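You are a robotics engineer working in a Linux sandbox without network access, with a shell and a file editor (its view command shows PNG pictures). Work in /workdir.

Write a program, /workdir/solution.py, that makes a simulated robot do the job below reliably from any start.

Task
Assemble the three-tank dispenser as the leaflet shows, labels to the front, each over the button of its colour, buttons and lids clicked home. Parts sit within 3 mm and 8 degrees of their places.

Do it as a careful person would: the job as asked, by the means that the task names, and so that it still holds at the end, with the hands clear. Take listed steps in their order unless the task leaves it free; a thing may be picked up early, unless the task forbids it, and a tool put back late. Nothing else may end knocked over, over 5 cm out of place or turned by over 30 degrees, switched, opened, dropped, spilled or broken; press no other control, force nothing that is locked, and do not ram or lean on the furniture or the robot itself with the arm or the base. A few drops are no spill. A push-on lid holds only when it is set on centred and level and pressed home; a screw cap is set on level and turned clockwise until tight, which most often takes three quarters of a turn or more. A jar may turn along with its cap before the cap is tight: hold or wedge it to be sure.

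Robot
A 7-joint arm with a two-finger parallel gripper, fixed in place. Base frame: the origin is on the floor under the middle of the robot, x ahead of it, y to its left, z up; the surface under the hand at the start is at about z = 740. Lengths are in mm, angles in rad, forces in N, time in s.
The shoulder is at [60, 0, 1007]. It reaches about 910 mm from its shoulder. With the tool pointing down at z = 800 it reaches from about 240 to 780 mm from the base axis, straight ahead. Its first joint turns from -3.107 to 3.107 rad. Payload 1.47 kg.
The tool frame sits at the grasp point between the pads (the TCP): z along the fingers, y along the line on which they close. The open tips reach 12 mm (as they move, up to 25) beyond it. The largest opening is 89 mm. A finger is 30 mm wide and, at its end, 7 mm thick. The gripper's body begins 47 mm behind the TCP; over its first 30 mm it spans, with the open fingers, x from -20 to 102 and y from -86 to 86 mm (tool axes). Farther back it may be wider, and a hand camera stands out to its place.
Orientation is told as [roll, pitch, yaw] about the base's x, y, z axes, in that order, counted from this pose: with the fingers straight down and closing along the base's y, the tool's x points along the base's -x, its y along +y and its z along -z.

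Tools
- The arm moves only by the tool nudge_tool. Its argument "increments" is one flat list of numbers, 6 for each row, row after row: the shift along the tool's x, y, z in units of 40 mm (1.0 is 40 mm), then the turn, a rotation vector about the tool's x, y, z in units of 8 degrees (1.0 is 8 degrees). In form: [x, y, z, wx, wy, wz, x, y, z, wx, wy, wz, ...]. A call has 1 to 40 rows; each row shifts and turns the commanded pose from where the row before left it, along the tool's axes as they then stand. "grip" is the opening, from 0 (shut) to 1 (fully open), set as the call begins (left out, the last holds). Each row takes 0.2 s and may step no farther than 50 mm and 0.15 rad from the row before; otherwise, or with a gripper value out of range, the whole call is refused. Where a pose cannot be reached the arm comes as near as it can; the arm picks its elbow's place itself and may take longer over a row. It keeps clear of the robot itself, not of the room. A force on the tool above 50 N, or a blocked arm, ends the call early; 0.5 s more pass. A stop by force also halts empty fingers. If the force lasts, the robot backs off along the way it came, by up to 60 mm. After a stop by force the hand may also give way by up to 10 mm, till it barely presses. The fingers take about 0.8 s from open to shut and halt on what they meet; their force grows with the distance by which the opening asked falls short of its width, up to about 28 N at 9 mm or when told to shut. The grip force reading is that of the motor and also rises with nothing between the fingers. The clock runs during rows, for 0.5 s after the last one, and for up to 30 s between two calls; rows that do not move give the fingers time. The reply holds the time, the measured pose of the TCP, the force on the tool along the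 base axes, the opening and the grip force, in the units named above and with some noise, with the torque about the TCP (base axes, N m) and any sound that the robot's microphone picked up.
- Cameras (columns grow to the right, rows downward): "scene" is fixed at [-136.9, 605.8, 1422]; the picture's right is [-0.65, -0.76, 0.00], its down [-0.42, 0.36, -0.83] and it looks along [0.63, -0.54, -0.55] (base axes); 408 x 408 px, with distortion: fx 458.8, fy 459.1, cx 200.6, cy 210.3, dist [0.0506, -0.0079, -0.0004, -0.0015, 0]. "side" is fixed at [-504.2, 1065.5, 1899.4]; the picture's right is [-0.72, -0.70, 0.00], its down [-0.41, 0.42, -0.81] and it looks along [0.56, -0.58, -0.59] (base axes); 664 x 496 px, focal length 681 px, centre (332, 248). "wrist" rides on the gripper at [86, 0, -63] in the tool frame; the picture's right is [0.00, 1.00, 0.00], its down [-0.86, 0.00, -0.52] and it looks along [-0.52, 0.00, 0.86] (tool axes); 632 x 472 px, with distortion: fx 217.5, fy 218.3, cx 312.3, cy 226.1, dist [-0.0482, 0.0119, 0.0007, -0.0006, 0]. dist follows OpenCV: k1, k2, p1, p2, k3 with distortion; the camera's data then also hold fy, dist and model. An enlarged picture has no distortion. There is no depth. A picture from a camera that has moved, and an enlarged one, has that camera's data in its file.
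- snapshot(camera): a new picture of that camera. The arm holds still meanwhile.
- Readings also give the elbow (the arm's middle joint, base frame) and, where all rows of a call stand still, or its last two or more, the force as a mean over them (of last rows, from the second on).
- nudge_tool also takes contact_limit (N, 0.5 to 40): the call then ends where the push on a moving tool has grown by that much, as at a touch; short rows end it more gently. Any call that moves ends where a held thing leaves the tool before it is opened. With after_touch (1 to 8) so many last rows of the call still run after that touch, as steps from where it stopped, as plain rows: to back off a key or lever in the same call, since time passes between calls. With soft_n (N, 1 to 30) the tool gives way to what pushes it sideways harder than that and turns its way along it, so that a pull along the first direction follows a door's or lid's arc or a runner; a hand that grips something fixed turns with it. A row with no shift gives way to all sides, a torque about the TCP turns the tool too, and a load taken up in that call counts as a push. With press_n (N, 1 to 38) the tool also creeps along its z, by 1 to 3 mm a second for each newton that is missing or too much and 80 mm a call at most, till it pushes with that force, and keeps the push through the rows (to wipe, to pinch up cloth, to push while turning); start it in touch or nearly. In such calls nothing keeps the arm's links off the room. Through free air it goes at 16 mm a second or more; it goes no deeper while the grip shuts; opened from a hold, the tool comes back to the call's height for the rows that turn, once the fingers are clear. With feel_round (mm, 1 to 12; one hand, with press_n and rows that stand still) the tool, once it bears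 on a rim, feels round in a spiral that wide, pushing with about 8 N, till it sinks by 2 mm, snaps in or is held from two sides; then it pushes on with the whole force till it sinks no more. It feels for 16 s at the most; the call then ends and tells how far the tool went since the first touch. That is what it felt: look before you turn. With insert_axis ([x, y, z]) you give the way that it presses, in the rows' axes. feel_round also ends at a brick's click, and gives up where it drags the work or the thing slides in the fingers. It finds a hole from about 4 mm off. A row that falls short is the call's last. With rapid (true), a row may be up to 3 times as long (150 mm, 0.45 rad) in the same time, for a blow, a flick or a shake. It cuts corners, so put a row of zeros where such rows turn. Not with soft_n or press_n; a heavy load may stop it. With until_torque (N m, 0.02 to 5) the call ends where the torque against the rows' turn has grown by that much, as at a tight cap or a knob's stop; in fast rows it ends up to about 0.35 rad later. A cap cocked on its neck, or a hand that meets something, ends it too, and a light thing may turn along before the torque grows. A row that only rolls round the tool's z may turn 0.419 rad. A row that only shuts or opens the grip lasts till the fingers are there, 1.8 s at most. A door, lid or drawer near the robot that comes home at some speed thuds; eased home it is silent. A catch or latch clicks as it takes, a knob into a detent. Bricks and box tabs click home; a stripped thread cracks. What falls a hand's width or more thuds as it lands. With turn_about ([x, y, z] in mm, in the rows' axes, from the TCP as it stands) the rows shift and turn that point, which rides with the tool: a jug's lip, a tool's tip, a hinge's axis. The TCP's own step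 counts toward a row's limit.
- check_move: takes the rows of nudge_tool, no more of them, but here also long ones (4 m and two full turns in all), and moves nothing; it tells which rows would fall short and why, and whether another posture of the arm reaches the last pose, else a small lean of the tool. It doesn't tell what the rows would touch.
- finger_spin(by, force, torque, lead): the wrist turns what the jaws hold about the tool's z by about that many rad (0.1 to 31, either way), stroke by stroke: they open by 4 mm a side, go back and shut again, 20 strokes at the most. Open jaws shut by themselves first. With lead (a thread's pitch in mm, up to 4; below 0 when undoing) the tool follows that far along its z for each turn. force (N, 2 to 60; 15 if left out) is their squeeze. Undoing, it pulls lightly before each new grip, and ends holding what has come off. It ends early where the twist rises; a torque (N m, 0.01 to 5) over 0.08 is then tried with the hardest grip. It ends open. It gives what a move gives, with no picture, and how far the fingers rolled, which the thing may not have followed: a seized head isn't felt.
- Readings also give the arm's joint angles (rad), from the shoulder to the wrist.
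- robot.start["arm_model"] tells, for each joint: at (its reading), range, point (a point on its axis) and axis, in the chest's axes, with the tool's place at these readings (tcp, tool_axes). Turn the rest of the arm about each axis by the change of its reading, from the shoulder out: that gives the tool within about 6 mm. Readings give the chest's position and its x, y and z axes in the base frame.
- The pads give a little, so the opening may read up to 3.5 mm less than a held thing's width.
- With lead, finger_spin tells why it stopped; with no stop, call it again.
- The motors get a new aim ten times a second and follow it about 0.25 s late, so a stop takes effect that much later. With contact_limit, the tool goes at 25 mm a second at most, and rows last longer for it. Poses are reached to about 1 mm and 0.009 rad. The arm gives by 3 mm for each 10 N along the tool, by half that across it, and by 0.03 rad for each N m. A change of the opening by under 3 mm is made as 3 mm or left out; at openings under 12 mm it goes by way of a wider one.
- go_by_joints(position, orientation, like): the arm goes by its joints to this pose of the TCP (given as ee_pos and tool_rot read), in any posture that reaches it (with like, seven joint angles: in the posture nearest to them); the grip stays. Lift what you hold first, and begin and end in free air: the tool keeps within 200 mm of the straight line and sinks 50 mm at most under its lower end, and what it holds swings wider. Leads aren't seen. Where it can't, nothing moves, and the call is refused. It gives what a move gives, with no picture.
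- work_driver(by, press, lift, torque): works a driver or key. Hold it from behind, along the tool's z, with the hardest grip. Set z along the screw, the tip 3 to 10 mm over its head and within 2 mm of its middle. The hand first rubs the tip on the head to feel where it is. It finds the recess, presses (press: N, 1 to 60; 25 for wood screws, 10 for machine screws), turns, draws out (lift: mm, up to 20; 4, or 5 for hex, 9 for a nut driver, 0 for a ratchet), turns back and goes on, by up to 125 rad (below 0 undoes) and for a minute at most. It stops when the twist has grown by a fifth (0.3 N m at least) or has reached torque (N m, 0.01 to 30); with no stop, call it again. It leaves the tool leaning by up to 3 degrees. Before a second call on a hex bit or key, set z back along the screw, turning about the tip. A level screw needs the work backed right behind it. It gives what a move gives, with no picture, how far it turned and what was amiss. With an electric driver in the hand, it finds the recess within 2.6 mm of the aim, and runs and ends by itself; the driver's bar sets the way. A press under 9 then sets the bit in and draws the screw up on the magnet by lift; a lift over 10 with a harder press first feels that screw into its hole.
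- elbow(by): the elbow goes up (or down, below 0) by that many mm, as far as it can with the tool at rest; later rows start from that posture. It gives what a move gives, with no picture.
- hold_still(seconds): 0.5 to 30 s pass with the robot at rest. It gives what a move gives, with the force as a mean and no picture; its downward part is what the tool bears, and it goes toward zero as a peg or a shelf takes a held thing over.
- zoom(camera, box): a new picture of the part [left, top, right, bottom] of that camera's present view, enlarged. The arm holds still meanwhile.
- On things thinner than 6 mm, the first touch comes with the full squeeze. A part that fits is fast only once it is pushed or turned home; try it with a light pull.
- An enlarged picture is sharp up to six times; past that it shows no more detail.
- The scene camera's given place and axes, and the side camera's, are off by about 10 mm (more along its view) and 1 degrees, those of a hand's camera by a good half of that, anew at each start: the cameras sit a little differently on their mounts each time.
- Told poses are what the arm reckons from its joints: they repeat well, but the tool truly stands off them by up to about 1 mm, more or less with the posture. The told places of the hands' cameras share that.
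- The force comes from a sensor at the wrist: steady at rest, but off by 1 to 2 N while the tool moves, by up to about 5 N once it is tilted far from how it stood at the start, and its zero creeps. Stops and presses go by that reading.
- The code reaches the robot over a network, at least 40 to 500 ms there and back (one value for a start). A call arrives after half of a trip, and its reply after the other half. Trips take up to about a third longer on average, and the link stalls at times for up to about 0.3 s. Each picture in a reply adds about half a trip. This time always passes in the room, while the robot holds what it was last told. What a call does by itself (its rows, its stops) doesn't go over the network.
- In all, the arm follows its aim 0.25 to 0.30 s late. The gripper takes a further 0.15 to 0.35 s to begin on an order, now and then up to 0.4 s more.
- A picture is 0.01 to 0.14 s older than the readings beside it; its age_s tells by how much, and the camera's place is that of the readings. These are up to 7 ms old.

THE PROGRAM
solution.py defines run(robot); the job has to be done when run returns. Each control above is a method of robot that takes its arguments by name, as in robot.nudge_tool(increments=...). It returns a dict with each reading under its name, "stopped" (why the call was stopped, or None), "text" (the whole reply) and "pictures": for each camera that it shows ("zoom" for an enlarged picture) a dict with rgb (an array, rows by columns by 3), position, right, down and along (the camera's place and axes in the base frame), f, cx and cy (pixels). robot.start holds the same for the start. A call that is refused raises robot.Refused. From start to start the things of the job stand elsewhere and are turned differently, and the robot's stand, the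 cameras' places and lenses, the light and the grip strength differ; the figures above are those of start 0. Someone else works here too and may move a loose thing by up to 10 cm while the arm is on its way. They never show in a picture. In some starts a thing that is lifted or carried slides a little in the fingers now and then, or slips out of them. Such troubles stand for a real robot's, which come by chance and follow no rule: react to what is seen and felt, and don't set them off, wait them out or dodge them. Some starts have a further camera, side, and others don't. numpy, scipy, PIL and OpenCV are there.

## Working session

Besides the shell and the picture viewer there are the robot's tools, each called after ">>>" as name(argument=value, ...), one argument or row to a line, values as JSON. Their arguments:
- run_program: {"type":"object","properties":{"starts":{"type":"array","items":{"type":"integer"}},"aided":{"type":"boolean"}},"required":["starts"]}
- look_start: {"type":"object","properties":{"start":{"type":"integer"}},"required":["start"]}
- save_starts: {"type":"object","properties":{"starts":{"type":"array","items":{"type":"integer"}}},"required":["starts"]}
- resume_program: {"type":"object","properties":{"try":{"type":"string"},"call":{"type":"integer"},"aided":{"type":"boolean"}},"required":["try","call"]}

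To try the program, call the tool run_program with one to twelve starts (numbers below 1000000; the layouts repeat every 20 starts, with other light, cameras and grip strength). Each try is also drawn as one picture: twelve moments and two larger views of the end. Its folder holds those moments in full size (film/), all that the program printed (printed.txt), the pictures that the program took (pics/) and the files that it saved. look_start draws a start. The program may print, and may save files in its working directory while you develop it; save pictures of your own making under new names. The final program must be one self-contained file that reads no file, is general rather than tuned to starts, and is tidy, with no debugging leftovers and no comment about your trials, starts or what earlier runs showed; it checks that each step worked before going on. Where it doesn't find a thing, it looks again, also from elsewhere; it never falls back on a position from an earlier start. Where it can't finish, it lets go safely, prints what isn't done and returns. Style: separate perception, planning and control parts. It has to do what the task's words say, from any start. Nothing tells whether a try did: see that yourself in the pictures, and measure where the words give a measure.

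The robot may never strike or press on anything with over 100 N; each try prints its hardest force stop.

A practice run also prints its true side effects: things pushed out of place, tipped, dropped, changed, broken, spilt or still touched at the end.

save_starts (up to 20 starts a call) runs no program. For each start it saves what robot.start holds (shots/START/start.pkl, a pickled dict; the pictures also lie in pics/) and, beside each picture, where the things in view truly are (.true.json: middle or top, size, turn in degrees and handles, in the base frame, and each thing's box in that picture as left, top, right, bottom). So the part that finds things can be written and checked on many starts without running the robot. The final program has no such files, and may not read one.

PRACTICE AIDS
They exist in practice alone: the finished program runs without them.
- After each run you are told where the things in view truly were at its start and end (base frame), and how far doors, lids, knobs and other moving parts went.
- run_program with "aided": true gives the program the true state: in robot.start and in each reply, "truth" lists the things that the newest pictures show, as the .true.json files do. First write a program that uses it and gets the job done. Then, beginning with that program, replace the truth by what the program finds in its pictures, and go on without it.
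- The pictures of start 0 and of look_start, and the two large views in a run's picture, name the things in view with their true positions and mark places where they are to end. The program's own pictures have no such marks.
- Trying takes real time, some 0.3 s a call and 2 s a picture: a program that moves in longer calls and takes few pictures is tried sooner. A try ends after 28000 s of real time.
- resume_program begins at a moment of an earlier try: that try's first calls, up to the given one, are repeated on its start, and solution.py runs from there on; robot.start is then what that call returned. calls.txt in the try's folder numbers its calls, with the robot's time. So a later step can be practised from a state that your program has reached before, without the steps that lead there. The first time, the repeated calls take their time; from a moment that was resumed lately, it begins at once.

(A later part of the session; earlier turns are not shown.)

```bash
cd /workdir && cat src/40_scene.py
```

```text
# ======================================================================================
# Perception: the table, the housing, the leaflet and the loose parts
# ======================================================================================

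@dataclass
class Table:
    """The top's axes (x to the back, the origin under the robot) and its edges in them."""
    axes: np.ndarray
    low: np.ndarray
    high: np.ndarray

    @property
    def height(self):
        return self.axes[2, 3]

    def inside(self, points):
        """How far points lie within the edges."""
        flat = apply(inverse(self.axes), points)[..., :2]
        return np.minimum(flat - self.low, self.high - flat).min(-1)

    def grid(self, cell, height=0.0):
        """The middles of square cells over the top, in the base frame."""
        xs, ys = (np.arange(a, b, cell) for a, b in zip(self.low, self.high))
        return apply(self.axes, np.stack(np.meshgrid(xs, ys, [height], indexing="ij"), -1)[:, :, 0])


def wood_tone(views, table):
    """The tones of the warmest colour that covers much of this area."""
    tones = []
    for view in views:
        pixels = view.project(table.grid(12.0))
        tones.append(sample(view.tones, pixels)[view.sees(pixels)])
    tones = np.concatenate(tones)
    counts, edges = np.histogram(tones[:, 1], 150, (-1, 2))
    counts = ndimage.gaussian_filter1d(counts.astype(float), 2.0)
    peaks = (counts == ndimage.maximum_filter1d(counts, 9)) & (counts > 0.006 * len(tones))
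    warmest = edges[np.flatnonzero(peaks)[-1]] + 0.01
    return np.median(tones[np.abs(tones[:, 1] - warmest) < 0.06], 0)


def cover_of(tones, wood):
    """How sure it is (0 to 1) that tones belong to something other than wood, lit or in shade."""
    light, warm, green = np.moveaxis(tones - wood, -1, 0)
    warm = warm - 0.15 * light.clip(-0.8, 0)
    odd = np.maximum.reduce([-warm / 0.16, warm / 0.3, np.abs(green) / 0.08, -light / 1.3])
    return (2 * odd - 1.5).clip(0, 1).astype(np.float32)


def cover_map(view, wood):
    return cv2.morphologyEx(cover_of(view.tones, wood), cv2.MORPH_CLOSE, np.ones((5, 5)))


def colour(tones, wood):
    """How far tones lie from grey and from wood, and their hues."""
    warm, green = tones[..., 1] - wood[1] + 0.45, tones[..., 2] - wood[2] + 0.03
    return np.hypot(green, 0.4 * (warm - warm.clip(-0.2, 0.55))), np.arctan2(green, 0.6 * warm)


def main_hue(strength, hue):
    return float(np.angle((strength ** 3 * np.exp(1j * hue)).sum()))


def tones_on(views, points, blockers):
    """What the views show at those of the points that they have in sight."""
    tones = [np.zeros((0, 3))]
    for view in views:
        pixels = view.project(points)
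        tones.append(sample(view.tones, pixels)[view.sees(pixels) & ~hidden(view, points, blockers)])
    return np.concatenate(tones)


def inner_points(shape):
    return np.concatenate([piece.points + part * (piece.points.mean(0) - piece.points)
                           for piece in shape if piece.solid for part in (0.2, 0.35, 0.5)])


def find_table(groups, height):
    """The rectangle round the largest patch of wood; each group of views is from one camera."""
    area = Table(shift(z=height), np.array([-500.0, -1100.0]), np.array([1100.0, 1100.0]))
    cells = area.grid(4.0)
    seen = np.zeros(cells.shape[:2], np.uint8)
    for views in groups:
        wood = wood_tone(views, Table(area.axes, np.array([200.0, -500.0]), np.array([750.0, 500.0])))
        for view in views:
            pixels = view.project(cells)
            seen |= view.sees(pixels) & (sample(cover_map(view, wood), pixels) < 0.3)
    patches, _ = ndimage.label(ndimage.binary_opening(seen, iterations=4))
    sizes = np.bincount(patches.ravel())[1:]
    points = cells[np.isin(patches, 1 + np.flatnonzero(sizes > 0.2 * sizes.max()))][:, :2]
    middle = points.mean(0)
    yaws = np.arctan2(middle[1], middle[0]) + deg(np.arange(-45, 45, 0.25))
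    spans = np.ptp(points[ConvexHull(points).vertices] @ [np.cos(yaws), np.sin(yaws)], axis=0)
    axes = shift(z=height) @ turn(z=yaws[np.argmin(spans)])
    flat = points @ axes[:2, :2]
    return Table(axes, flat.min(0) - 3, flat.max(0) + 3)


class Survey:
    """Pictures from above, merged into maps of what stands on the table."""

    CELL = 2.0

    def __init__(self, views, table):
        self.views, self.table = views, table
        self.wood = wood_tone(views, table)
        self.covers = [cover_map(view, self.wood) for view in views]
        self.cells = table.grid(self.CELL)
        self.layer = functools.lru_cache(maxsize=None)(self._layer)

    def _layer(self, height):
        """How sure it is that each cell is filled at this height: no view sees wood through it."""
        filled = np.ones(self.cells.shape[:2], np.float32)
        for view, cover in zip(self.views, self.covers):
            pixels = view.project(self.cells + height * UP)
            filled = np.minimum(filled, np.where(view.sees(pixels), sample(cover, pixels), 1))
        return filled

    def nearest(self, pose, count, blockers=()):
        """The views that have a place in sight from nearest by."""
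        point = pose[None, :3, 3] + 8 * UP
        views = [view for view in self.views
                 if view.sees(view.project(point))[0] and not hidden(view, point, blockers)[0]]
        return sorted(views, key=lambda view: apart(view.camera, pose))[:count]

    def mean_over(self, image, inside, yaw, size):
        """For each cell, the image's mean over a region (told by a test) that is placed there."""
        steps = np.arange(-(size // self.CELL), size // self.CELL + 1) * self.CELL
        kernel = inside(np.stack(np.meshgrid(steps, steps, [0.0], indexing="ij"), -1)[:, :, 0]
                        @ turn(z=yaw)[:3, :3]).astype(np.float32)
        return cv2.filter2D(image, -1, kernel / kernel.sum(), borderType=cv2.BORDER_CONSTANT)

    def peaks(self, scores, yaws, count, least, spacing):
        """The poses with the best scores, one score map for each yaw."""
        best, which = np.max(scores, 0), np.argmax(scores, 0)
        found = []
        while len(found) < count and best.max() > least:
            cell = np.unravel_index(best.argmax(), best.shape)
            yaw = heading(self.table.axes) + yaws[which[cell]]
            found.append((shift(*self.cells[cell]) @ turn(z=yaw), float(best[cell])))
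            best[np.linalg.norm(self.cells - self.cells[cell], axis=2) < spacing] = -1
        return found

    def find_fixture(self, shape, xs, ys):
        """Fits a large shape where its footprint is filled, with wood before and beside it."""
        def within(grow):
            return lambda p: ((p[..., 0] > xs[0] - grow) & (p[..., 0] < xs[1])
                              & (p[..., 1] > ys[0] - grow) & (p[..., 1] < ys[1] + grow))
        floor, yaws = self.layer(2.0), deg(np.arange(-24, 25, 3))
        size = np.hypot(max(np.abs(xs)), max(np.abs(ys))) + 25
        scores = [self.mean_over(floor, within(0), yaw, size) * 2
                  - self.mean_over(floor, lambda p: within(14)(p) & ~within(2)(p), yaw, size) - 1
                  for yaw in yaws]
        for pose, _ in self.peaks(scores, yaws, 5, 0.2, 30):
            views = self.nearest(pose, 4)
            if not views:
                continue
            pose = search_shape(views, shape, pose, (16, 16, 24), 4.0, deg([-3, -1, 1, 3]))
            fit = fit_shape(views, shape, pose, (8, 8, 8, 0, 0, 0.05), (4, 3, 3, 2, 2), noise=ROUGH_NOISE)
            if fit.match > 0.5:
                return fit.pose
        return None

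    def find_housing(self):
        return self.find_fixture(HOUSING, (-84.6, 45.4), (-140, 140))

    def find_leaflet(self):
        return self.find_fixture(LEAFLET, (0, 60), (-SHEET_WIDTH / 2, SHEET_WIDTH / 2))

    def footprint(self, placed, height, grow=0.0):
        """Marks the cells that placed shapes fill at this height."""
        mask = np.zeros(self.cells.shape[:2], bool)
        for shape, pose in placed:
            reach = max(np.linalg.norm(piece.points, axis=1).max() for piece in shape) + grow + 5
            near = np.linalg.norm(self.cells - pose[:3, 3], axis=2) < reach
            mask[near] |= depth_in(shape, apply(inverse(pose), self.cells[near] + height * UP)) < grow
        return mask

    def guesses(self, kind, tilt, known):
        """Parts at the places where what fills the table looks most like their section."""
        shape, back = SHAPES[kind], inverse(resting(kind, tilt))
        height = apply(resting(kind, tilt), corners_of(shape))[:, 2].max() / 2 if tilt else SECTION_AT[kind]
        layer = self.layer(height) * ~self.footprint(known, 2.0, 2.0) * ~self.footprint(known, height, 2.0)
        yaws = deg(np.arange(0, RESTS[kind][tilt] or 1, 5 if kind == "tray" else 15))
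        size = np.linalg.norm(apply(resting(kind, tilt), corners_of(shape))[:, :2], axis=1).max() + 16

        def within(low, high):
            return lambda p: np.abs(depth_in(shape, apply(back, p + height * UP)) - (low + high) / 2) < (high - low) / 2
        scores = [self.mean_over(layer, within(-14, -0.5), yaw, size)
                  - 0.6 * self.mean_over(layer, within(3, 9), yaw, size) for yaw in yaws]
        return [lying(kind, ground, tilt) for ground, _ in self.peaks(scores, yaws, 12, 0.35, 24)]

    def find_parts(self, wanted, fixed, fallen):
        """Finds up to the wanted number of each kind on the table, the larger kinds first."""
        things = []
        for kind in filter(wanted.get, SECTION_AT):
            known, found = fixed + [thing.placed for thing in things], []
            for tilt in RESTS[kind] if fallen else [0]:
                period = RESTS[kind][tilt]
                yaws = turns(kind, 4 if kind == "tray" else period / 2 if period <= 90 else 21)
                if period == 360 and kind != "tray":
                    yaws = np.r_[yaws, yaws + np.pi]
                found += [examine(self.nearest(guess.ground, 4, known), guess, self.wood, known, (6, 6, 0), yaws)
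                          for guess in self.guesses(kind, tilt, known)]
            things += self.best_of(found, wanted[kind], known)
        return things

    def search_ledges(self, kind, count, ledges, known):
        """Finds parts by their edges alone, in some boxes (each as its axes and half sizes)."""
        masked, found = functools.lru_cache(maxsize=None)(lambda view: view.without(known)), []
        for axes, spans in ledges:
            tiles = np.ceil(np.array(spans[:2]) / 22).astype(int)
            halves = spans[:2] / tiles
            for cell, tilt in itertools.product(np.ndindex(*tiles), RESTS[kind]):
                ground = axes @ shift(*(2 * np.array(cell) + 1 - tiles) * halves)
                views = [masked(view) for view in self.nearest(ground @ shift(z=12), 4)]
                found.append(examine(views, lying(kind, ground, tilt), self.wood, known, (*halves + 2, spans[2]),
                                     turns(kind, RESTS[kind][tilt] / 2, 1.7), on_ledge=True))
        return self.best_of([thing for thing in found if thing and thing.match > 0.55], count, known)

    def best_of(self, found, count, known):
        """The things that fit best, of those that are not in each other or in anything known."""
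        taken = []
        for thing in sorted(filter(None, found), key=lambda thing: 0.05 * bool(thing.tilt) - thing.match):
            inner = apply(thing.pose, inner_points(SHAPES[thing.kind]))
            others = known + [(SHAPES[other.kind], other.pose) for other in taken]
            if len(taken) < count and self.table.inside(inner).min() > -10 and all(
                    np.mean(depth_in(shape, apply(inverse(pose), inner)) < 0) < 0.04 for shape, pose in others):
                taken.append(thing)
        return taken


# For each kind, the height at which its section is looked for.
SECTION_AT = {"tray": 6.0, "tank": 8.0, "lid": 8.0, "valve": 36.0, "button": 13.0, "ring": 4.0}


def depth_in(shape, points):
    return np.min([piece.depth(points) for piece in shape if piece.solid], 0)


@dataclass(eq=False)
class Thing:
    kind: str
    pose: np.ndarray
    hue: float = None
    tilt: int = 0
    match: float = 0.0

    @property
    def placed(self):
        return OPEN_TRAY if self.kind == "tray" else SHAPES[self.kind], self.pose

    @property
    def corners(self):
        return apply(self.pose, corners_of(SHAPES[self.kind]))

    @property
    def ground(self):
        """Axes on the surface under it."""
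        return self.pose @ inverse(resting(self.kind, self.tilt))

    def at(self, pose):
        return replace(self, pose=pose)


def lying(kind, ground, tilt):
    return Thing(kind, ground @ resting(kind, tilt), tilt=tilt)


def turns(kind, swing, coarse=1.0):
    """The turns to try on a part, up to a swing in degrees either way."""
    count = int(np.ceil(swing / coarse / (2 if kind == "tray" else 7)))
    return deg(np.linspace(-swing, swing, 2 * count + 1))


def examine(views, guess, wood, blockers, spans, yaws, on_ledge=False):
    """The part that the views show near a guessed one, or None. On a ledge it need not lie level."""
    if not views:
        return None
    shape = [piece for piece in SHAPES[guess.kind] if piece is not LABEL]
    guess = guess.at(search_shape(views, shape, guess.pose, spans, 3.0 if on_ledge else 2.0, yaws,
                                  () if on_ledge else blockers, guess.ground))
    freedom = (4, 4, 4 * on_ledge, 0.15 * on_ledge, 0.15 * on_ledge, 0.15 * (len(yaws) > 1))
    widths = (3, 3, 2, 2, 1.5, 1, 1, 0.7) if on_ledge else (2, 1.5, 1, 1, 0.7)
    fit = fit_shape(views, shape, guess.pose, freedom, widths, blockers, guess.ground)
    return recognise(views, replace(guess, pose=fit.pose, match=fit.match * min(fit.points / 30, 1)), wood, blockers)


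def tones_of(views, thing, blockers):
    """What the views show of a part's body."""
    shape = SHAPES[thing.kind]
    return tones_on(views, apply(thing.pose, inner_points(shape[:1] if thing.kind == "button" else shape)), blockers)


def in_sight(view, thing, blockers):
    """Tells whether a view would show enough of a part to judge whether it is there."""
    return (len(tones_of([view], thing, blockers)) >= 16
            and len(outline(view, SHAPES[thing.kind], thing.pose, blockers)[0]) >= 40)


def recognise(views, thing, wood, blockers):
    """Gives back a fitted thing if its edges and its colour bear it out; else None."""
    kind, tones = thing.kind, tones_of(views, thing, blockers)
    if len(tones) < 10:
        return None
    strength, hue = colour(tones, wood)
    light = np.percentile(tones[:, 0], 25 if kind == "ring" else 50) - wood[0]
    thing.notes = (round(float(thing.match), 2), round(float(cover_of(tones, wood).mean()), 2), round(float(light), 2), round(float(np.median(strength)), 2))
    DEBUG.append(thing)
    if (thing.match < (0.35 if kind == "tank" else 0.45) or cover_of(tones, wood).mean() < 0.7
            or (np.median(strength) > 0.13) != (kind == "button") or (light > -0.3 if kind == "ring" else light < -1.0)):
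        return None
    return replace(thing, hue=main_hue(strength, hue)) if kind == "button" else thing

DEBUG = []

def find_in_fingers(view, held, blockers):
    """The pose of a held part, which may have slid and, if it hangs to one side, tipped; or None."""
    shape, before, pads = SHAPES[held.kind], view.tool @ held.pose, view.tool @ shift(z=15)
    lever = np.linalg.norm((apply(before, middle_of(shape)) - pads[:3, 3])[:2])
    swing = 24 if lever > 18 else 6
    slid = search_shape([view], shape, shift(z=-9) @ before, (13, 13, 0), 1.0, deg(np.arange(-swing, swing + 1, 3)),
                        blockers, shift(z=-9) @ pads @ turn(x=np.pi / 2))
    freedom = (1.5, 0.4, 1.5, 0.005, 0.04, 0.04 if held.kind == "lid" else 0.004)
    fit, other = (fit_shape([view], shape, guess, freedom, FINE, blockers, pads, 0.0) for guess in (before, slid))
    LOG("  hold", round(fit.match, 2), fit.points, SHOW(inverse(before) @ fit.pose), "| slid", round(other.match, 2), other.points, SHOW(inverse(before) @ other.pose), "SLID" * bool(other.match > fit.match + 0.07))
    least, better = {"button": (0.82, 0.07), "tank": (0.48, 0.1)}.get(held.kind, (0.55, 0.07))
    fit = other if other.match > fit.match + better else fit
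    return fit.pose if fit.points >= 28 and fit.match > least else None


def hole_shown(views, tank, blockers):
    """How well the views that face a tank's base aslant show the hole in it; middling if none does."""
    shown = []
    for view in views:
        eye = apply(inverse(tank.pose), view.camera[:3, 3])
        points, normals, _ = outline(view, TANK_HOLE, tank.pose, blockers, 2.0)
        if 0.35 < -eye[2] / np.linalg.norm(eye) < 0.97 and len(points) > 8:
            shown.append(match_edges(view, points, normals, 0.8 * view.f / np.linalg.norm(eye))[1].mean())
    LOG("  hole", tank.tilt, np.round(shown, 2).tolist())
    return np.median(shown or [0.25])


def right_end_up(views, tank, blockers):
    """A tank's outline hardly tells its ends apart, but the hole in its base does."""
    ground = tank.ground @ turn(z=np.pi * (tank.tilt == 90))
    other = replace(lying("tank", ground, 180 - tank.tilt), match=tank.match)
    return max(tank, other, key=lambda thing: hole_shown(views, thing, blockers) + 0.1 * (thing.tilt == 0))


def read_label(views, tank, wood, blockers):
    """The tank with its label to the front and with that label's hue.

    If the views show no label, it has no hue, and the side that they show worst is its front.
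    """
    grid = np.array([(-25.0, y, z) for y in np.linspace(-17, 17, 9) for z in (32, 35, 38, 54, 57, 60)])
    sides = [tank.pose @ turn(z=quarter * np.pi / 2) for quarter in range(4)]
    best, read, shown = 0.08, None, np.zeros(4)
    for view, (side, pose) in itertools.product(views, enumerate(sides)):
        eye = apply(inverse(pose), view.camera[:3, 3]) - grid.mean(0)
        facing = -eye[0] / np.linalg.norm(eye)
        strength, hue = colour(tones_on([view], apply(pose, grid), blockers), wood)
        shown[side] = max(shown[side], facing * len(strength))
        share = (strength > 0.11).sum() / len(grid)
        if share > 0.5 and share * facing > best:
            best, read = share * facing, replace(tank, pose=pose, hue=main_hue(strength, hue))
    return read or replace(tank, pose=sides[shown.argmin()], hue=None)


def read_leaflet(views, leaflet, wood, blockers):
    """The hues of the three bays, left to right, from the leaflet's view from above; or None."""
    ys, zs = np.arange(70, -70, -0.7), np.arange(-37, 38, 0.7)
    middle = leaflet @ SHEET_PLAN
    points = apply(middle, np.stack(np.meshgrid([-1.0], ys, zs, indexing="ij"), -1).reshape(-1, 3))
    tones = np.tile(wood, (len(points), 1))
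    for view in sorted(views, key=lambda view: -(inverse(middle) @ view.camera)[0, 3] / apart(middle, view.camera) ** 2):
        pixels = view.project(points)
        clear = view.sees(pixels) & ~hidden(view, points, blockers)
        tones[clear] = sample(view.tones, pixels)[clear]
    strength, hue = colour(tones.reshape(len(ys), len(zs), 3), wood)
    patches, count = ndimage.label(ndimage.binary_opening(strength > 0.12, iterations=3))
    if count != len(BAY_Y):
        return None
    return [main_hue(strength[patches == k], hue[patches == k]) for k in range(1, count + 1)]


@dataclass
class Scene:
    """What is known of the room."""
    table: Table
    housing: np.ndarray = None
    leaflet: np.ndarray = None
    wood: np.ndarray = None
    loose: list = field(default_factory=list)
    fitted: dict = field(default_factory=dict)   # by kind and bay

    def built(self, but=None):
        return [(HOUSING, self.housing)] + [thing.placed for key, thing in self.fitted.items() if key != but]

    def fixtures(self):
        """What the hand has to keep off. Whatever lies behind or beside the table counts as wall."""
        (front, right), (back, left) = self.table.low, self.table.high
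        room = [box(xs, ys, (-50, 1500)) for xs, ys in (
            ((back + 3, back + 500), (right - 500, left + 500)),
            ((-500, back + 3), (right - 500, right - 10)), ((-500, back + 3), (left + 60, left + 500)))]
        if self.leaflet is None:
            return [(room, self.table.axes), self.layer(SHEET_LENGTH + 5)]
        return [(room, self.table.axes), (LEAFLET, self.leaflet), *self.built()]

    def layer(self, height):
        """A block that covers the table up to this height."""
        return [box(*zip(self.table.low, self.table.high), (-50, height))], self.table.axes

    def everything(self, but=None):
        return [(LEAFLET, self.leaflet), *self.built(),
                *(thing.placed for thing in self.loose if thing is not but)]

    def changed(self, view, around, radius=200.0):
        """Tells whether a view shows bare wood where a loose thing near a point should be."""
        for thing in self.loose:
            tones = tones_on([view], apply(thing.pose, inner_points(SHAPES[thing.kind])), ())
            if (np.linalg.norm(thing.pose[:3, 3] - around) < radius and len(tones) > 20
                    and cover_of(tones, self.wood).mean() < 0.5):
                LOG("  gone", thing.kind, thing.pose[:3, 3], cover_of(tones, self.wood).mean())
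                return True
        return False
```

```bash
cd /workdir && sed -n 1,330p src/50_planning.py
```

```text
# ======================================================================================
# Planning: postures, clearances, grasps and routes
# ======================================================================================

class Kinematics:
    """The arm's model, for telling what it reaches and which way round the hand has to turn."""

    def __init__(self, start):
        model, chest = start["arm_model"], shift(*start["chest position"])
        chest[:3, :3] = np.array(start["chest axes"]).T
        self.zero, self.limits = np.array(model["at"]), np.array(model["range"]).T
        self.points = apply(chest, model["point"])
        self.axes = np.array(model["axis"]) @ chest[:3, :3].T
        self.axes /= np.linalg.norm(self.axes, axis=1, keepdims=True)
        self.tool = chest @ shift(*model["tcp"])
        self.tool[:3, :3] = Rotation.from_matrix(
            chest[:3, :3] @ np.array(model["tool_axes"]).T).as_matrix()
        self.shoulder = self.points[0]

    def forward(self, angles):
        """Tool poses, joint points and joint axes for rows of joint angles."""
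        count = len(angles)
        vectors = (angles - self.zero)[..., None] * self.axes
        turns = Rotation.from_rotvec(vectors.reshape(-1, 3)).as_matrix().reshape(count, 7, 3, 3)
        chain, step = np.tile(np.eye(4), (2, count, 1, 1))
        points, axes = np.empty((2, count, 7, 3))
        for joint, (point, axis) in enumerate(zip(self.points, self.axes)):
            points[:, joint] = chain[:, :3, :3] @ point + chain[:, :3, 3]
            axes[:, joint] = chain[:, :3, :3] @ axis
            step[:, :3, :3], step[:, :3, 3] = turns[:, joint], point - turns[:, joint] @ point
            chain = chain @ step
        return chain @ self.tool, points, axes

    def solve(self, poses, seeds, rounds=24):
        """Joint angles from these seeds for these poses, and how awkward each is (inf: no reach)."""
        poses, angles = np.array(poses), np.array(seeds, float)
        low, high = self.limits
        for firmness in np.geomspace(30, 3e4, rounds):
            tools, points, axes = self.forward(angles)
            twisted = poses[:, :3, :3] @ tools[:, :3, :3].transpose(0, 2, 1)
            error = np.c_[(poses - tools)[:, :3, 3] / 300, Rotation.from_matrix(twisted).as_rotvec()]
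            slopes = np.dstack([np.cross(axes, tools[:, None, :3, 3] - points) / 300, axes])
            strain = angles.clip(low + 0.45, high - 0.45) - angles
            matrix = firmness * slopes @ slopes.transpose(0, 2, 1)
            matrix += np.eye(7) * (0.5 + ELBOW_PULL + 12 * (strain != 0))[:, None]
            vector = firmness * slopes @ error[..., None]
            vector += (12 * strain - ELBOW_PULL * angles)[..., None]
            step = np.linalg.solve(matrix, vector)[..., 0]
            angles += step / np.maximum(np.abs(step).max(1, keepdims=True) / 0.35, 1)
        strain = np.abs(angles.clip(low + 0.45, high - 0.45) - angles)
        reached = (np.linalg.norm(error, axis=1) < 4e-3) & (strain.max(1) < 0.3) & (angles[:, 5] > -0.7)
        return angles, np.where(reached, 3 * strain.sum(1) + 0.5 * np.abs(angles[:, 4]), np.inf)

    def bearing(self, points):
        return np.arctan2(points[..., 1] - self.shoulder[1], points[..., 0] - self.shoulder[0])

    def roll(self, poses, near=0.0):
        """About the last joint's angle with the elbow upright, wound as near as can be to a given one."""
        yaw = np.arctan2(-poses[..., 0, 1], poses[..., 1, 1])
        return near + wrap(self.bearing(poses[..., :3, 3]) - yaw + np.pi - near)

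    def postures(self, poses):
        """For each pose two elbow-up postures, with the last joint wound either way, and their costs."""
        poses = np.array(poses)
        bearing, roll = self.bearing(poses[:, :3, 3]), self.roll(poses)
        seeds = np.tile([0, 0, 0, 1.3, 0, 1.3, 0], (2, len(poses), 1))
        seeds[..., 6] = roll, roll - 2 * np.pi * np.sign(roll)
        swivel = 2 * (seeds[..., 6] - seeds[..., 6].clip(-2.6, 2.6)).clip(-0.5, 0.5)
        seeds[..., 0], seeds[..., 2], seeds[..., 4] = bearing - swivel, swivel, 0.6 * swivel
        angles, cost = self.solve(np.concatenate([poses, poses]), seeds.reshape(-1, 7))
        return angles.reshape(2, -1, 7), cost.reshape(2, -1)

    def costs(self, poses):
        """How awkward each pose is at best; inf where it is out of reach."""
        return self.postures(poses)[1].min(0)

    def plain_postures(self, bearing, now):
        """Postures with the upper arm and the tool upright, high over the table."""
        return [np.array([bearing + aside, 0, 0, bend, 0, np.pi - bend, np.clip(now[6], -1.6, 1.6)])
                for bend in (1.85, 1.5) for aside in (0.35, 0.6, 0.0, 0.85)]


ELBOW_PULL = np.array([0, 0, 0.25, 0, 1.0, 0, 0])


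@functools.lru_cache(maxsize=None)
def skin(piece, spacing=7.0):
    """Points spread over a solid piece's surface."""
    points = [piece.points]
    for corners in piece.points[ConvexHull(piece.points).simplices]:
        count = int(np.linalg.norm(corners - np.roll(corners, 1, 0), axis=1).max() / spacing) + 1
        parts = [(i, j, count - i - j) for i in range(count + 1) for j in range(count + 1 - i)]
        points.append(np.array(parts) @ corners / count)
    points = np.concatenate(points)
    points = points[np.unique((points / spacing * 1.5).round(), axis=0, return_index=True)[1]]
    return points + piece.radius * np.sign(points - piece.points.mean(0))


def shape_points(shape):
    return np.concatenate([skin(piece) for piece in shape if piece.solid])


def hand_points(gap, held=None):
    """Points on the hand and on what it holds (a shape and its pose), in the tool's axes."""
    points = [skin(piece, 12.0 if piece in HAND_BODY else 6.0) for piece in hand_shape(gap)]
    return np.concatenate(points + ([apply(held[1], shape_points(held[0]))] if held else []))


class Obstacles:
    """Placed shapes, ready for distance checks."""

    def __init__(self, placed):
        self.pieces = []
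        for shape, pose in placed:
            for piece in shape:
                if piece.solid:
                    corners = apply(pose, piece.points)
                    self.pieces.append((piece.planes @ inverse(pose), corners.min(0) - piece.radius,
                                        corners.max(0) + piece.radius))

    def clearance(self, points, least=30.0):
        """The least distance of the points from the shapes, up to a limit."""
        low, high = points.min(0), points.max(0)
        for planes, near, far in self.pieces:
            if least > 0 and (near - least < high).all() and (far + least > low).all():
                close = points[((points > near - least) & (points < far + least)).all(1)]
                if len(close):
                    least = min(least, (close @ planes[:, :3].T + planes[:, 3]).max(1).min())
        return least

    def along(self, poses, points, least=30.0, step=20.0):
        """The same for points that are carried along straight lines through the poses."""
        least = self.clearance(apply(poses[-1], points), least)
        for a, b in zip(poses, poses[1:]):
            for part in np.linspace(0, 1, int(apart(a, b) / step) + 1, endpoint=False):
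                least = self.clearance(apply(between(a, b, part), points), least)
        return least


class Relief:
    """The height of the highest thing over each cell of the table and of the room round it."""

    CELL, CORNER, SIZE = 4.0, np.array([-500.0, -1200.0]), (425, 600)

    def __init__(self, placed, floor):
        self.heights = np.full(self.SIZE, floor, np.float32)
        for planes, near, far in Obstacles(placed).pieces:
            low, high = (self.cell_of(corner).clip(0, self.SIZE) for corner in (near, far + self.CELL))
            cells = np.stack(np.meshgrid(*map(np.arange, low, high), indexing="ij"), -1)
            rooms = -((cells + 0.5) * self.CELL + self.CORNER) @ planes[:, :2].T - planes[:, 3]
            steep = np.where(planes[:, 2] < 0, -1, 1) * np.maximum(np.abs(planes[:, 2]), 1e-6)
            tops, bottoms = (rooms / steep)[..., steep > 0].min(-1), (rooms / steep)[..., steep < 0].max(-1)
            patch = self.heights[low[0]:high[0], low[1]:high[1]]
            patch[:] = np.maximum(patch, np.where(tops >= bottoms, tops, floor))

    def cell_of(self, points):
        return ((points[..., :2] - self.CORNER) / self.CELL).astype(int)

    def widened(self, margin):
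        relief, size = copy.copy(self), 2 * round(margin / self.CELL) + 1
        relief.heights = cv2.dilate(self.heights, cv2.getStructuringElement(cv2.MORPH_ELLIPSE, (size, size)))
        return relief

    def lift(self, clouds):
        """How far each cloud of points has to be raised to lie on top of everything."""
        cells = self.cell_of(clouds).clip(0, np.array(self.SIZE) - 1)
        return (self.heights[cells[..., 0], cells[..., 1]] - clouds[..., 2]).max(-1)


class Course:
    """The hand's way between two poses by two corners: x, y and the part of the turn done there."""

    PARTS = np.linspace(0, 1, 97)

    def __init__(self, kinematics, scene, start, goal, rolls, points, load):
        self.kinematics, self.table, self.rolls, self.load = kinematics, scene.table, rolls, load
        self.start, self.goal = start, goal
        self.swing = np.diff(kinematics.bearing(np.array([start, goal])[:, :3, 3]))[0] - (rolls[1] - rolls[0])
        self.tip = untwist(inverse(start) @ turn(z=-self.swing) @ goal)[3:]
        self.sweep = 110 * np.hypot(self.swing, np.linalg.norm(self.tip))
        self.turns = np.array([self.turned(part)[:3, :3] for part in self.PARTS])
        keep = np.unique(np.concatenate([underside(points @ self.turns[k].T) for k in (0, 48, -1)]))
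        self.bodies = (points[keep] @ self.turns.transpose(0, 2, 1)).astype(np.float32)
        relief = Relief(scene.fixtures() + [thing.placed for thing in scene.loose], scene.table.height)
        self.tight, self.wide = relief.widened(4), relief.widened(14 if load is not None else 24)
        self.least = self.table.height + (FREE_AIR if load is None else 0) - self.bodies[..., 2].min(1)

    def turned(self, part):
        return turn(z=part * self.swing) @ shift(*-self.start[:3, 3]) @ self.start @ turn(*part * self.tip)

    def track(self, corners):
        """Rows of x, y, z and the part of the turn along a way, and what that way costs."""
        corners = np.vstack([[*self.start[:2, 3], 0], corners, [*self.goal[:2, 3], 1]])
        marks = np.r_[0, np.cumsum(np.linalg.norm(np.diff(corners, axis=0) * (1, 1, self.sweep), axis=1))]
        along = np.linspace(0, marks[-1], int(marks[-1] / 10) + 2)
        x, y, part = (np.interp(along, marks, column) for column in corners.T)
        which = (part * (len(self.PARTS) - 1)).round().astype(int)
        clouds = self.bodies[which] + np.c_[x, y, 0 * x][:, None].astype(np.float32)
        tight, wide = self.tight.lift(clouds), self.wide.lift(clouds)
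        near_end = np.minimum(along, along[-1] - along) < 28
        end = np.where(along < 28, 0, -1)
        level = np.array([self.start[2, 3], self.goal[2, 3]])[end]
        tight = np.where(near_end & (tight[end] > level + 400), level, tight)   # it starts or ends by a wall
        narrow = wide > tight + 130
        z = np.where(narrow | near_end, tight, wide)
        z = np.maximum(z + (CARRY_GAP if self.load is not None else 25), self.least[which])
        z[[0, -1]] = np.maximum(z[[0, -1]], (self.start[2, 3], self.goal[2, 3]))
        z = (z - (2.0 if self.load is not None else 0.8) * np.abs(along - along[:, None])).max(1)
        rows = np.c_[x, y, z, part]
        rows = np.vstack([[*self.start[:3, 3], 0], rows, [*self.goal[:3, 3], 1]])
        steps = np.linalg.norm(np.diff(rows, axis=0) * (1, 1, 1, self.sweep), axis=1)
        price = 1 + self.risk(rows, self.turns[np.r_[0, which, -1]]) + 25 * np.r_[0, narrow, 0]
        return rows, steps @ (price[1:] + price[:-1]) / 2

    def risk(self, rows, turns):
        """What speaks against each place: the arm's limits, and how far a load would fall."""
        kinematics, places = self.kinematics, rows[:, :3]
        wrist = places - 270 * turns[:, :, 2] - kinematics.shoulder
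        bearing = kinematics.bearing(places)
        roll = self.rolls[0] + bearing - bearing[0] - rows[:, 3] * self.swing
        risk = 0
        for value, limit in ((np.linalg.norm(wrist, axis=1), 660), (100 * np.abs(roll), 300),
                             (-np.linalg.norm(wrist[:, :2], axis=1), -300),
                             (-np.linalg.norm((places - kinematics.shoulder)[:, :2], axis=1), -300)):
            risk = risk + (value - max(limit, value[0], value[-1])).clip(0)
        if self.load is not None:
            middle = places + turns @ self.load.mean(0)
            fall = places[:, 2] + (turns[:, 2] @ self.load.T).min(1) - self.table.height
            risk += fall.clip(0) / 25 + (50 + fall.clip(0, 80) - self.table.inside(middle)).clip(0) / 15
        return risk

    def best(self):
        """The poses of the cheapest way that a search finds."""
        ends = np.array([[*self.start[:2, 3], 0], [*self.goal[:2, 3], 1]])
        corners = np.linspace(*ends, 4)[1:3]
        rows, cost = self.track(corners)
        direct = apart(self.start, self.goal) + self.sweep
        chance = np.random.default_rng(0)
        for spread in np.geomspace(1, 0.06, 400) if self.load is not None or cost > 1.3 * direct + 300 else ():
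            trial = corners + chance.normal(size=(2, 3)) * (160, 160, 0.6) * spread * (chance.random((2, 1)) < 0.75)
            trial[:, 2] = np.sort(trial[:, 2].clip(0, 1))
            other, price = self.track(trial)
            if price < cost - 1:
                corners, rows, cost = trial, other, price
        marks = np.r_[0, np.cumsum(np.linalg.norm(np.diff(rows, axis=0) * (1, 1, 1, self.sweep), axis=1) + 1e-6)]
        pace = np.maximum(np.diff(marks) / (15 if self.load is not None else 32), np.diff(rows[:, 3]) * self.sweep / 14)
        times = np.r_[0, np.cumsum(pace)]
        moments = np.unique(np.concatenate([np.linspace(times[a], times[b], int(times[b] - times[a]) + 2)
                                            for a, b in ((0, 1), (1, -2), (-2, -1))]))[1:]
        return [shift(*row[:3]) @ self.turned(row[3])
                for row in np.transpose([np.interp(moments, times, column) for column in rows.T])]


def underside(points, cell=8.0):
    """The numbers of the lowest point over each cell."""
    order = np.argsort(points[:, 2])
    return order[np.unique((points[order, :2] / cell).round(), axis=0, return_index=True)[1]]


def with_leeway(pose):
    """A pose, and the small turns about it that corrections may call for."""
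    return [pose, pose @ turn(z=deg(3)), pose @ turn(z=deg(-3))]


def viewpoint(target, distance, yaw, tilt):
    """The hand's pose from which the camera looks at the target from this far."""
    pose = hand_pose((0, 0, 0), yaw, tilt)
    return shift(*(target - apply(pose @ CAMERA_IN_TOOL, (0, 0, distance)))) @ pose


def overhead_views(table, shoulder, x, y):
    """Poses for looking straight down on a place of the table, the nearest first."""
    place = apply(table.axes, (x, y, 0))
    out = (place - shoulder) * (1, 1, 0)
    reach = np.linalg.norm(out)
    return [viewpoint(place + out * (radius / reach - 1), 455, heading(table.axes) + np.pi, deg(31))
            for radius in np.linspace(max(reach, 410), 520, 4)]


@dataclass(frozen=True)
class Handling:
    """How a kind of part is held and put in. Places are in the part's or the housing's axes."""
    width: float     # between the pads
    tips: float      # height of the lowest finger corner over the part's base
    middle: tuple    # x and z of the point at which the pads bear
    yaws: tuple      # the hand's possible turns about the part, in degrees
    seat: tuple      # x and z of the part's place in the housing
    entry: tuple     # x and z from the seat: two free stops on the way in
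    rim: float       # how far before the seat a part that misses is stopped
    press: tuple     # the opening, and x and z of the finger tips, for pressing it home
    across: tuple    # the width, and x and z of the pads, for taking it when it has fallen over
    clicks: bool = False

    @property
    def way(self):
        """The direction in which the part goes home at last."""
        return np.array([1.0, 0.0, 0.0]) if self.entry[-1][0] else -UP


ANY_YAW = tuple(range(-165, 181, 15))
HANDLING = {
    "tray": Handling(width=14, tips=3, middle=(-65, 13), yaws=(0, 180), seat=(-19.6, PLATE_TOP),
                     entry=((-100, 13), (-5, 12)), rim=7, press=(0, -90, 8), across=()),
    "button": Handling(width=26, tips=3, middle=(-7, 13), yaws=(0, 180), seat=(-46, 71),
                       entry=((-24, 0), (-17, 0)), rim=12, press=(0, -25, 4), across=(26, 0, 13), clicks=True),
    "valve": Handling(width=12, tips=43, middle=(0, 51), yaws=ANY_YAW, seat=(0, 68),
                      entry=((0, 50), (0, 35)), rim=30, press=(0, 0, 60), across=(36, 0, 36)),
    "ring": Handling(width=32, tips=1, middle=(0, 4), yaws=ANY_YAW, seat=(0, 110),
                     entry=((0, 33), (0, 23)), rim=18, press=(17, 0, 8), across=(32, 0, 4)),
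    "tank": Handling(width=50, tips=65, middle=(0, 77), yaws=(0, 90, -90, 180), seat=(0, 118),
                     entry=((0, 37), (0, 15)), rim=10, press=(39, 0, 90), across=(50, 0, 65)),
    "lid": Handling(width=17.5, tips=12, middle=(0, 19), yaws=ANY_YAW, seat=(0, 201),
                    entry=((0, 22), (0, 12)), rim=7, press=(0, 0, 25), across=(51, 0, 9), clicks=True)}
BUTTON_LENGTHWISE = replace(HANDLING["button"], width=32, middle=(6, 13), yaws=(90, -90))
TILTS = (0, -8, 8, -16, 16, -24, -30)
FREE_AIR, CARRY_GAP = 115.0, 27.0


def seat_of(kind, bay, housing):
    x, z = HANDLING[kind].seat
    return housing @ shift(x, BAY_Y[bay], z)


def way_in(kind, seat):
    return [seat @ shift(x, 0, z) for x, z in HANDLING[kind].entry] + [seat]


def hand_at(how, yaw, tilt, aside):
    """The hand's pose in a part's axes; aside is how far the pads' middle is off the part's."""
    x, z = how.middle
```

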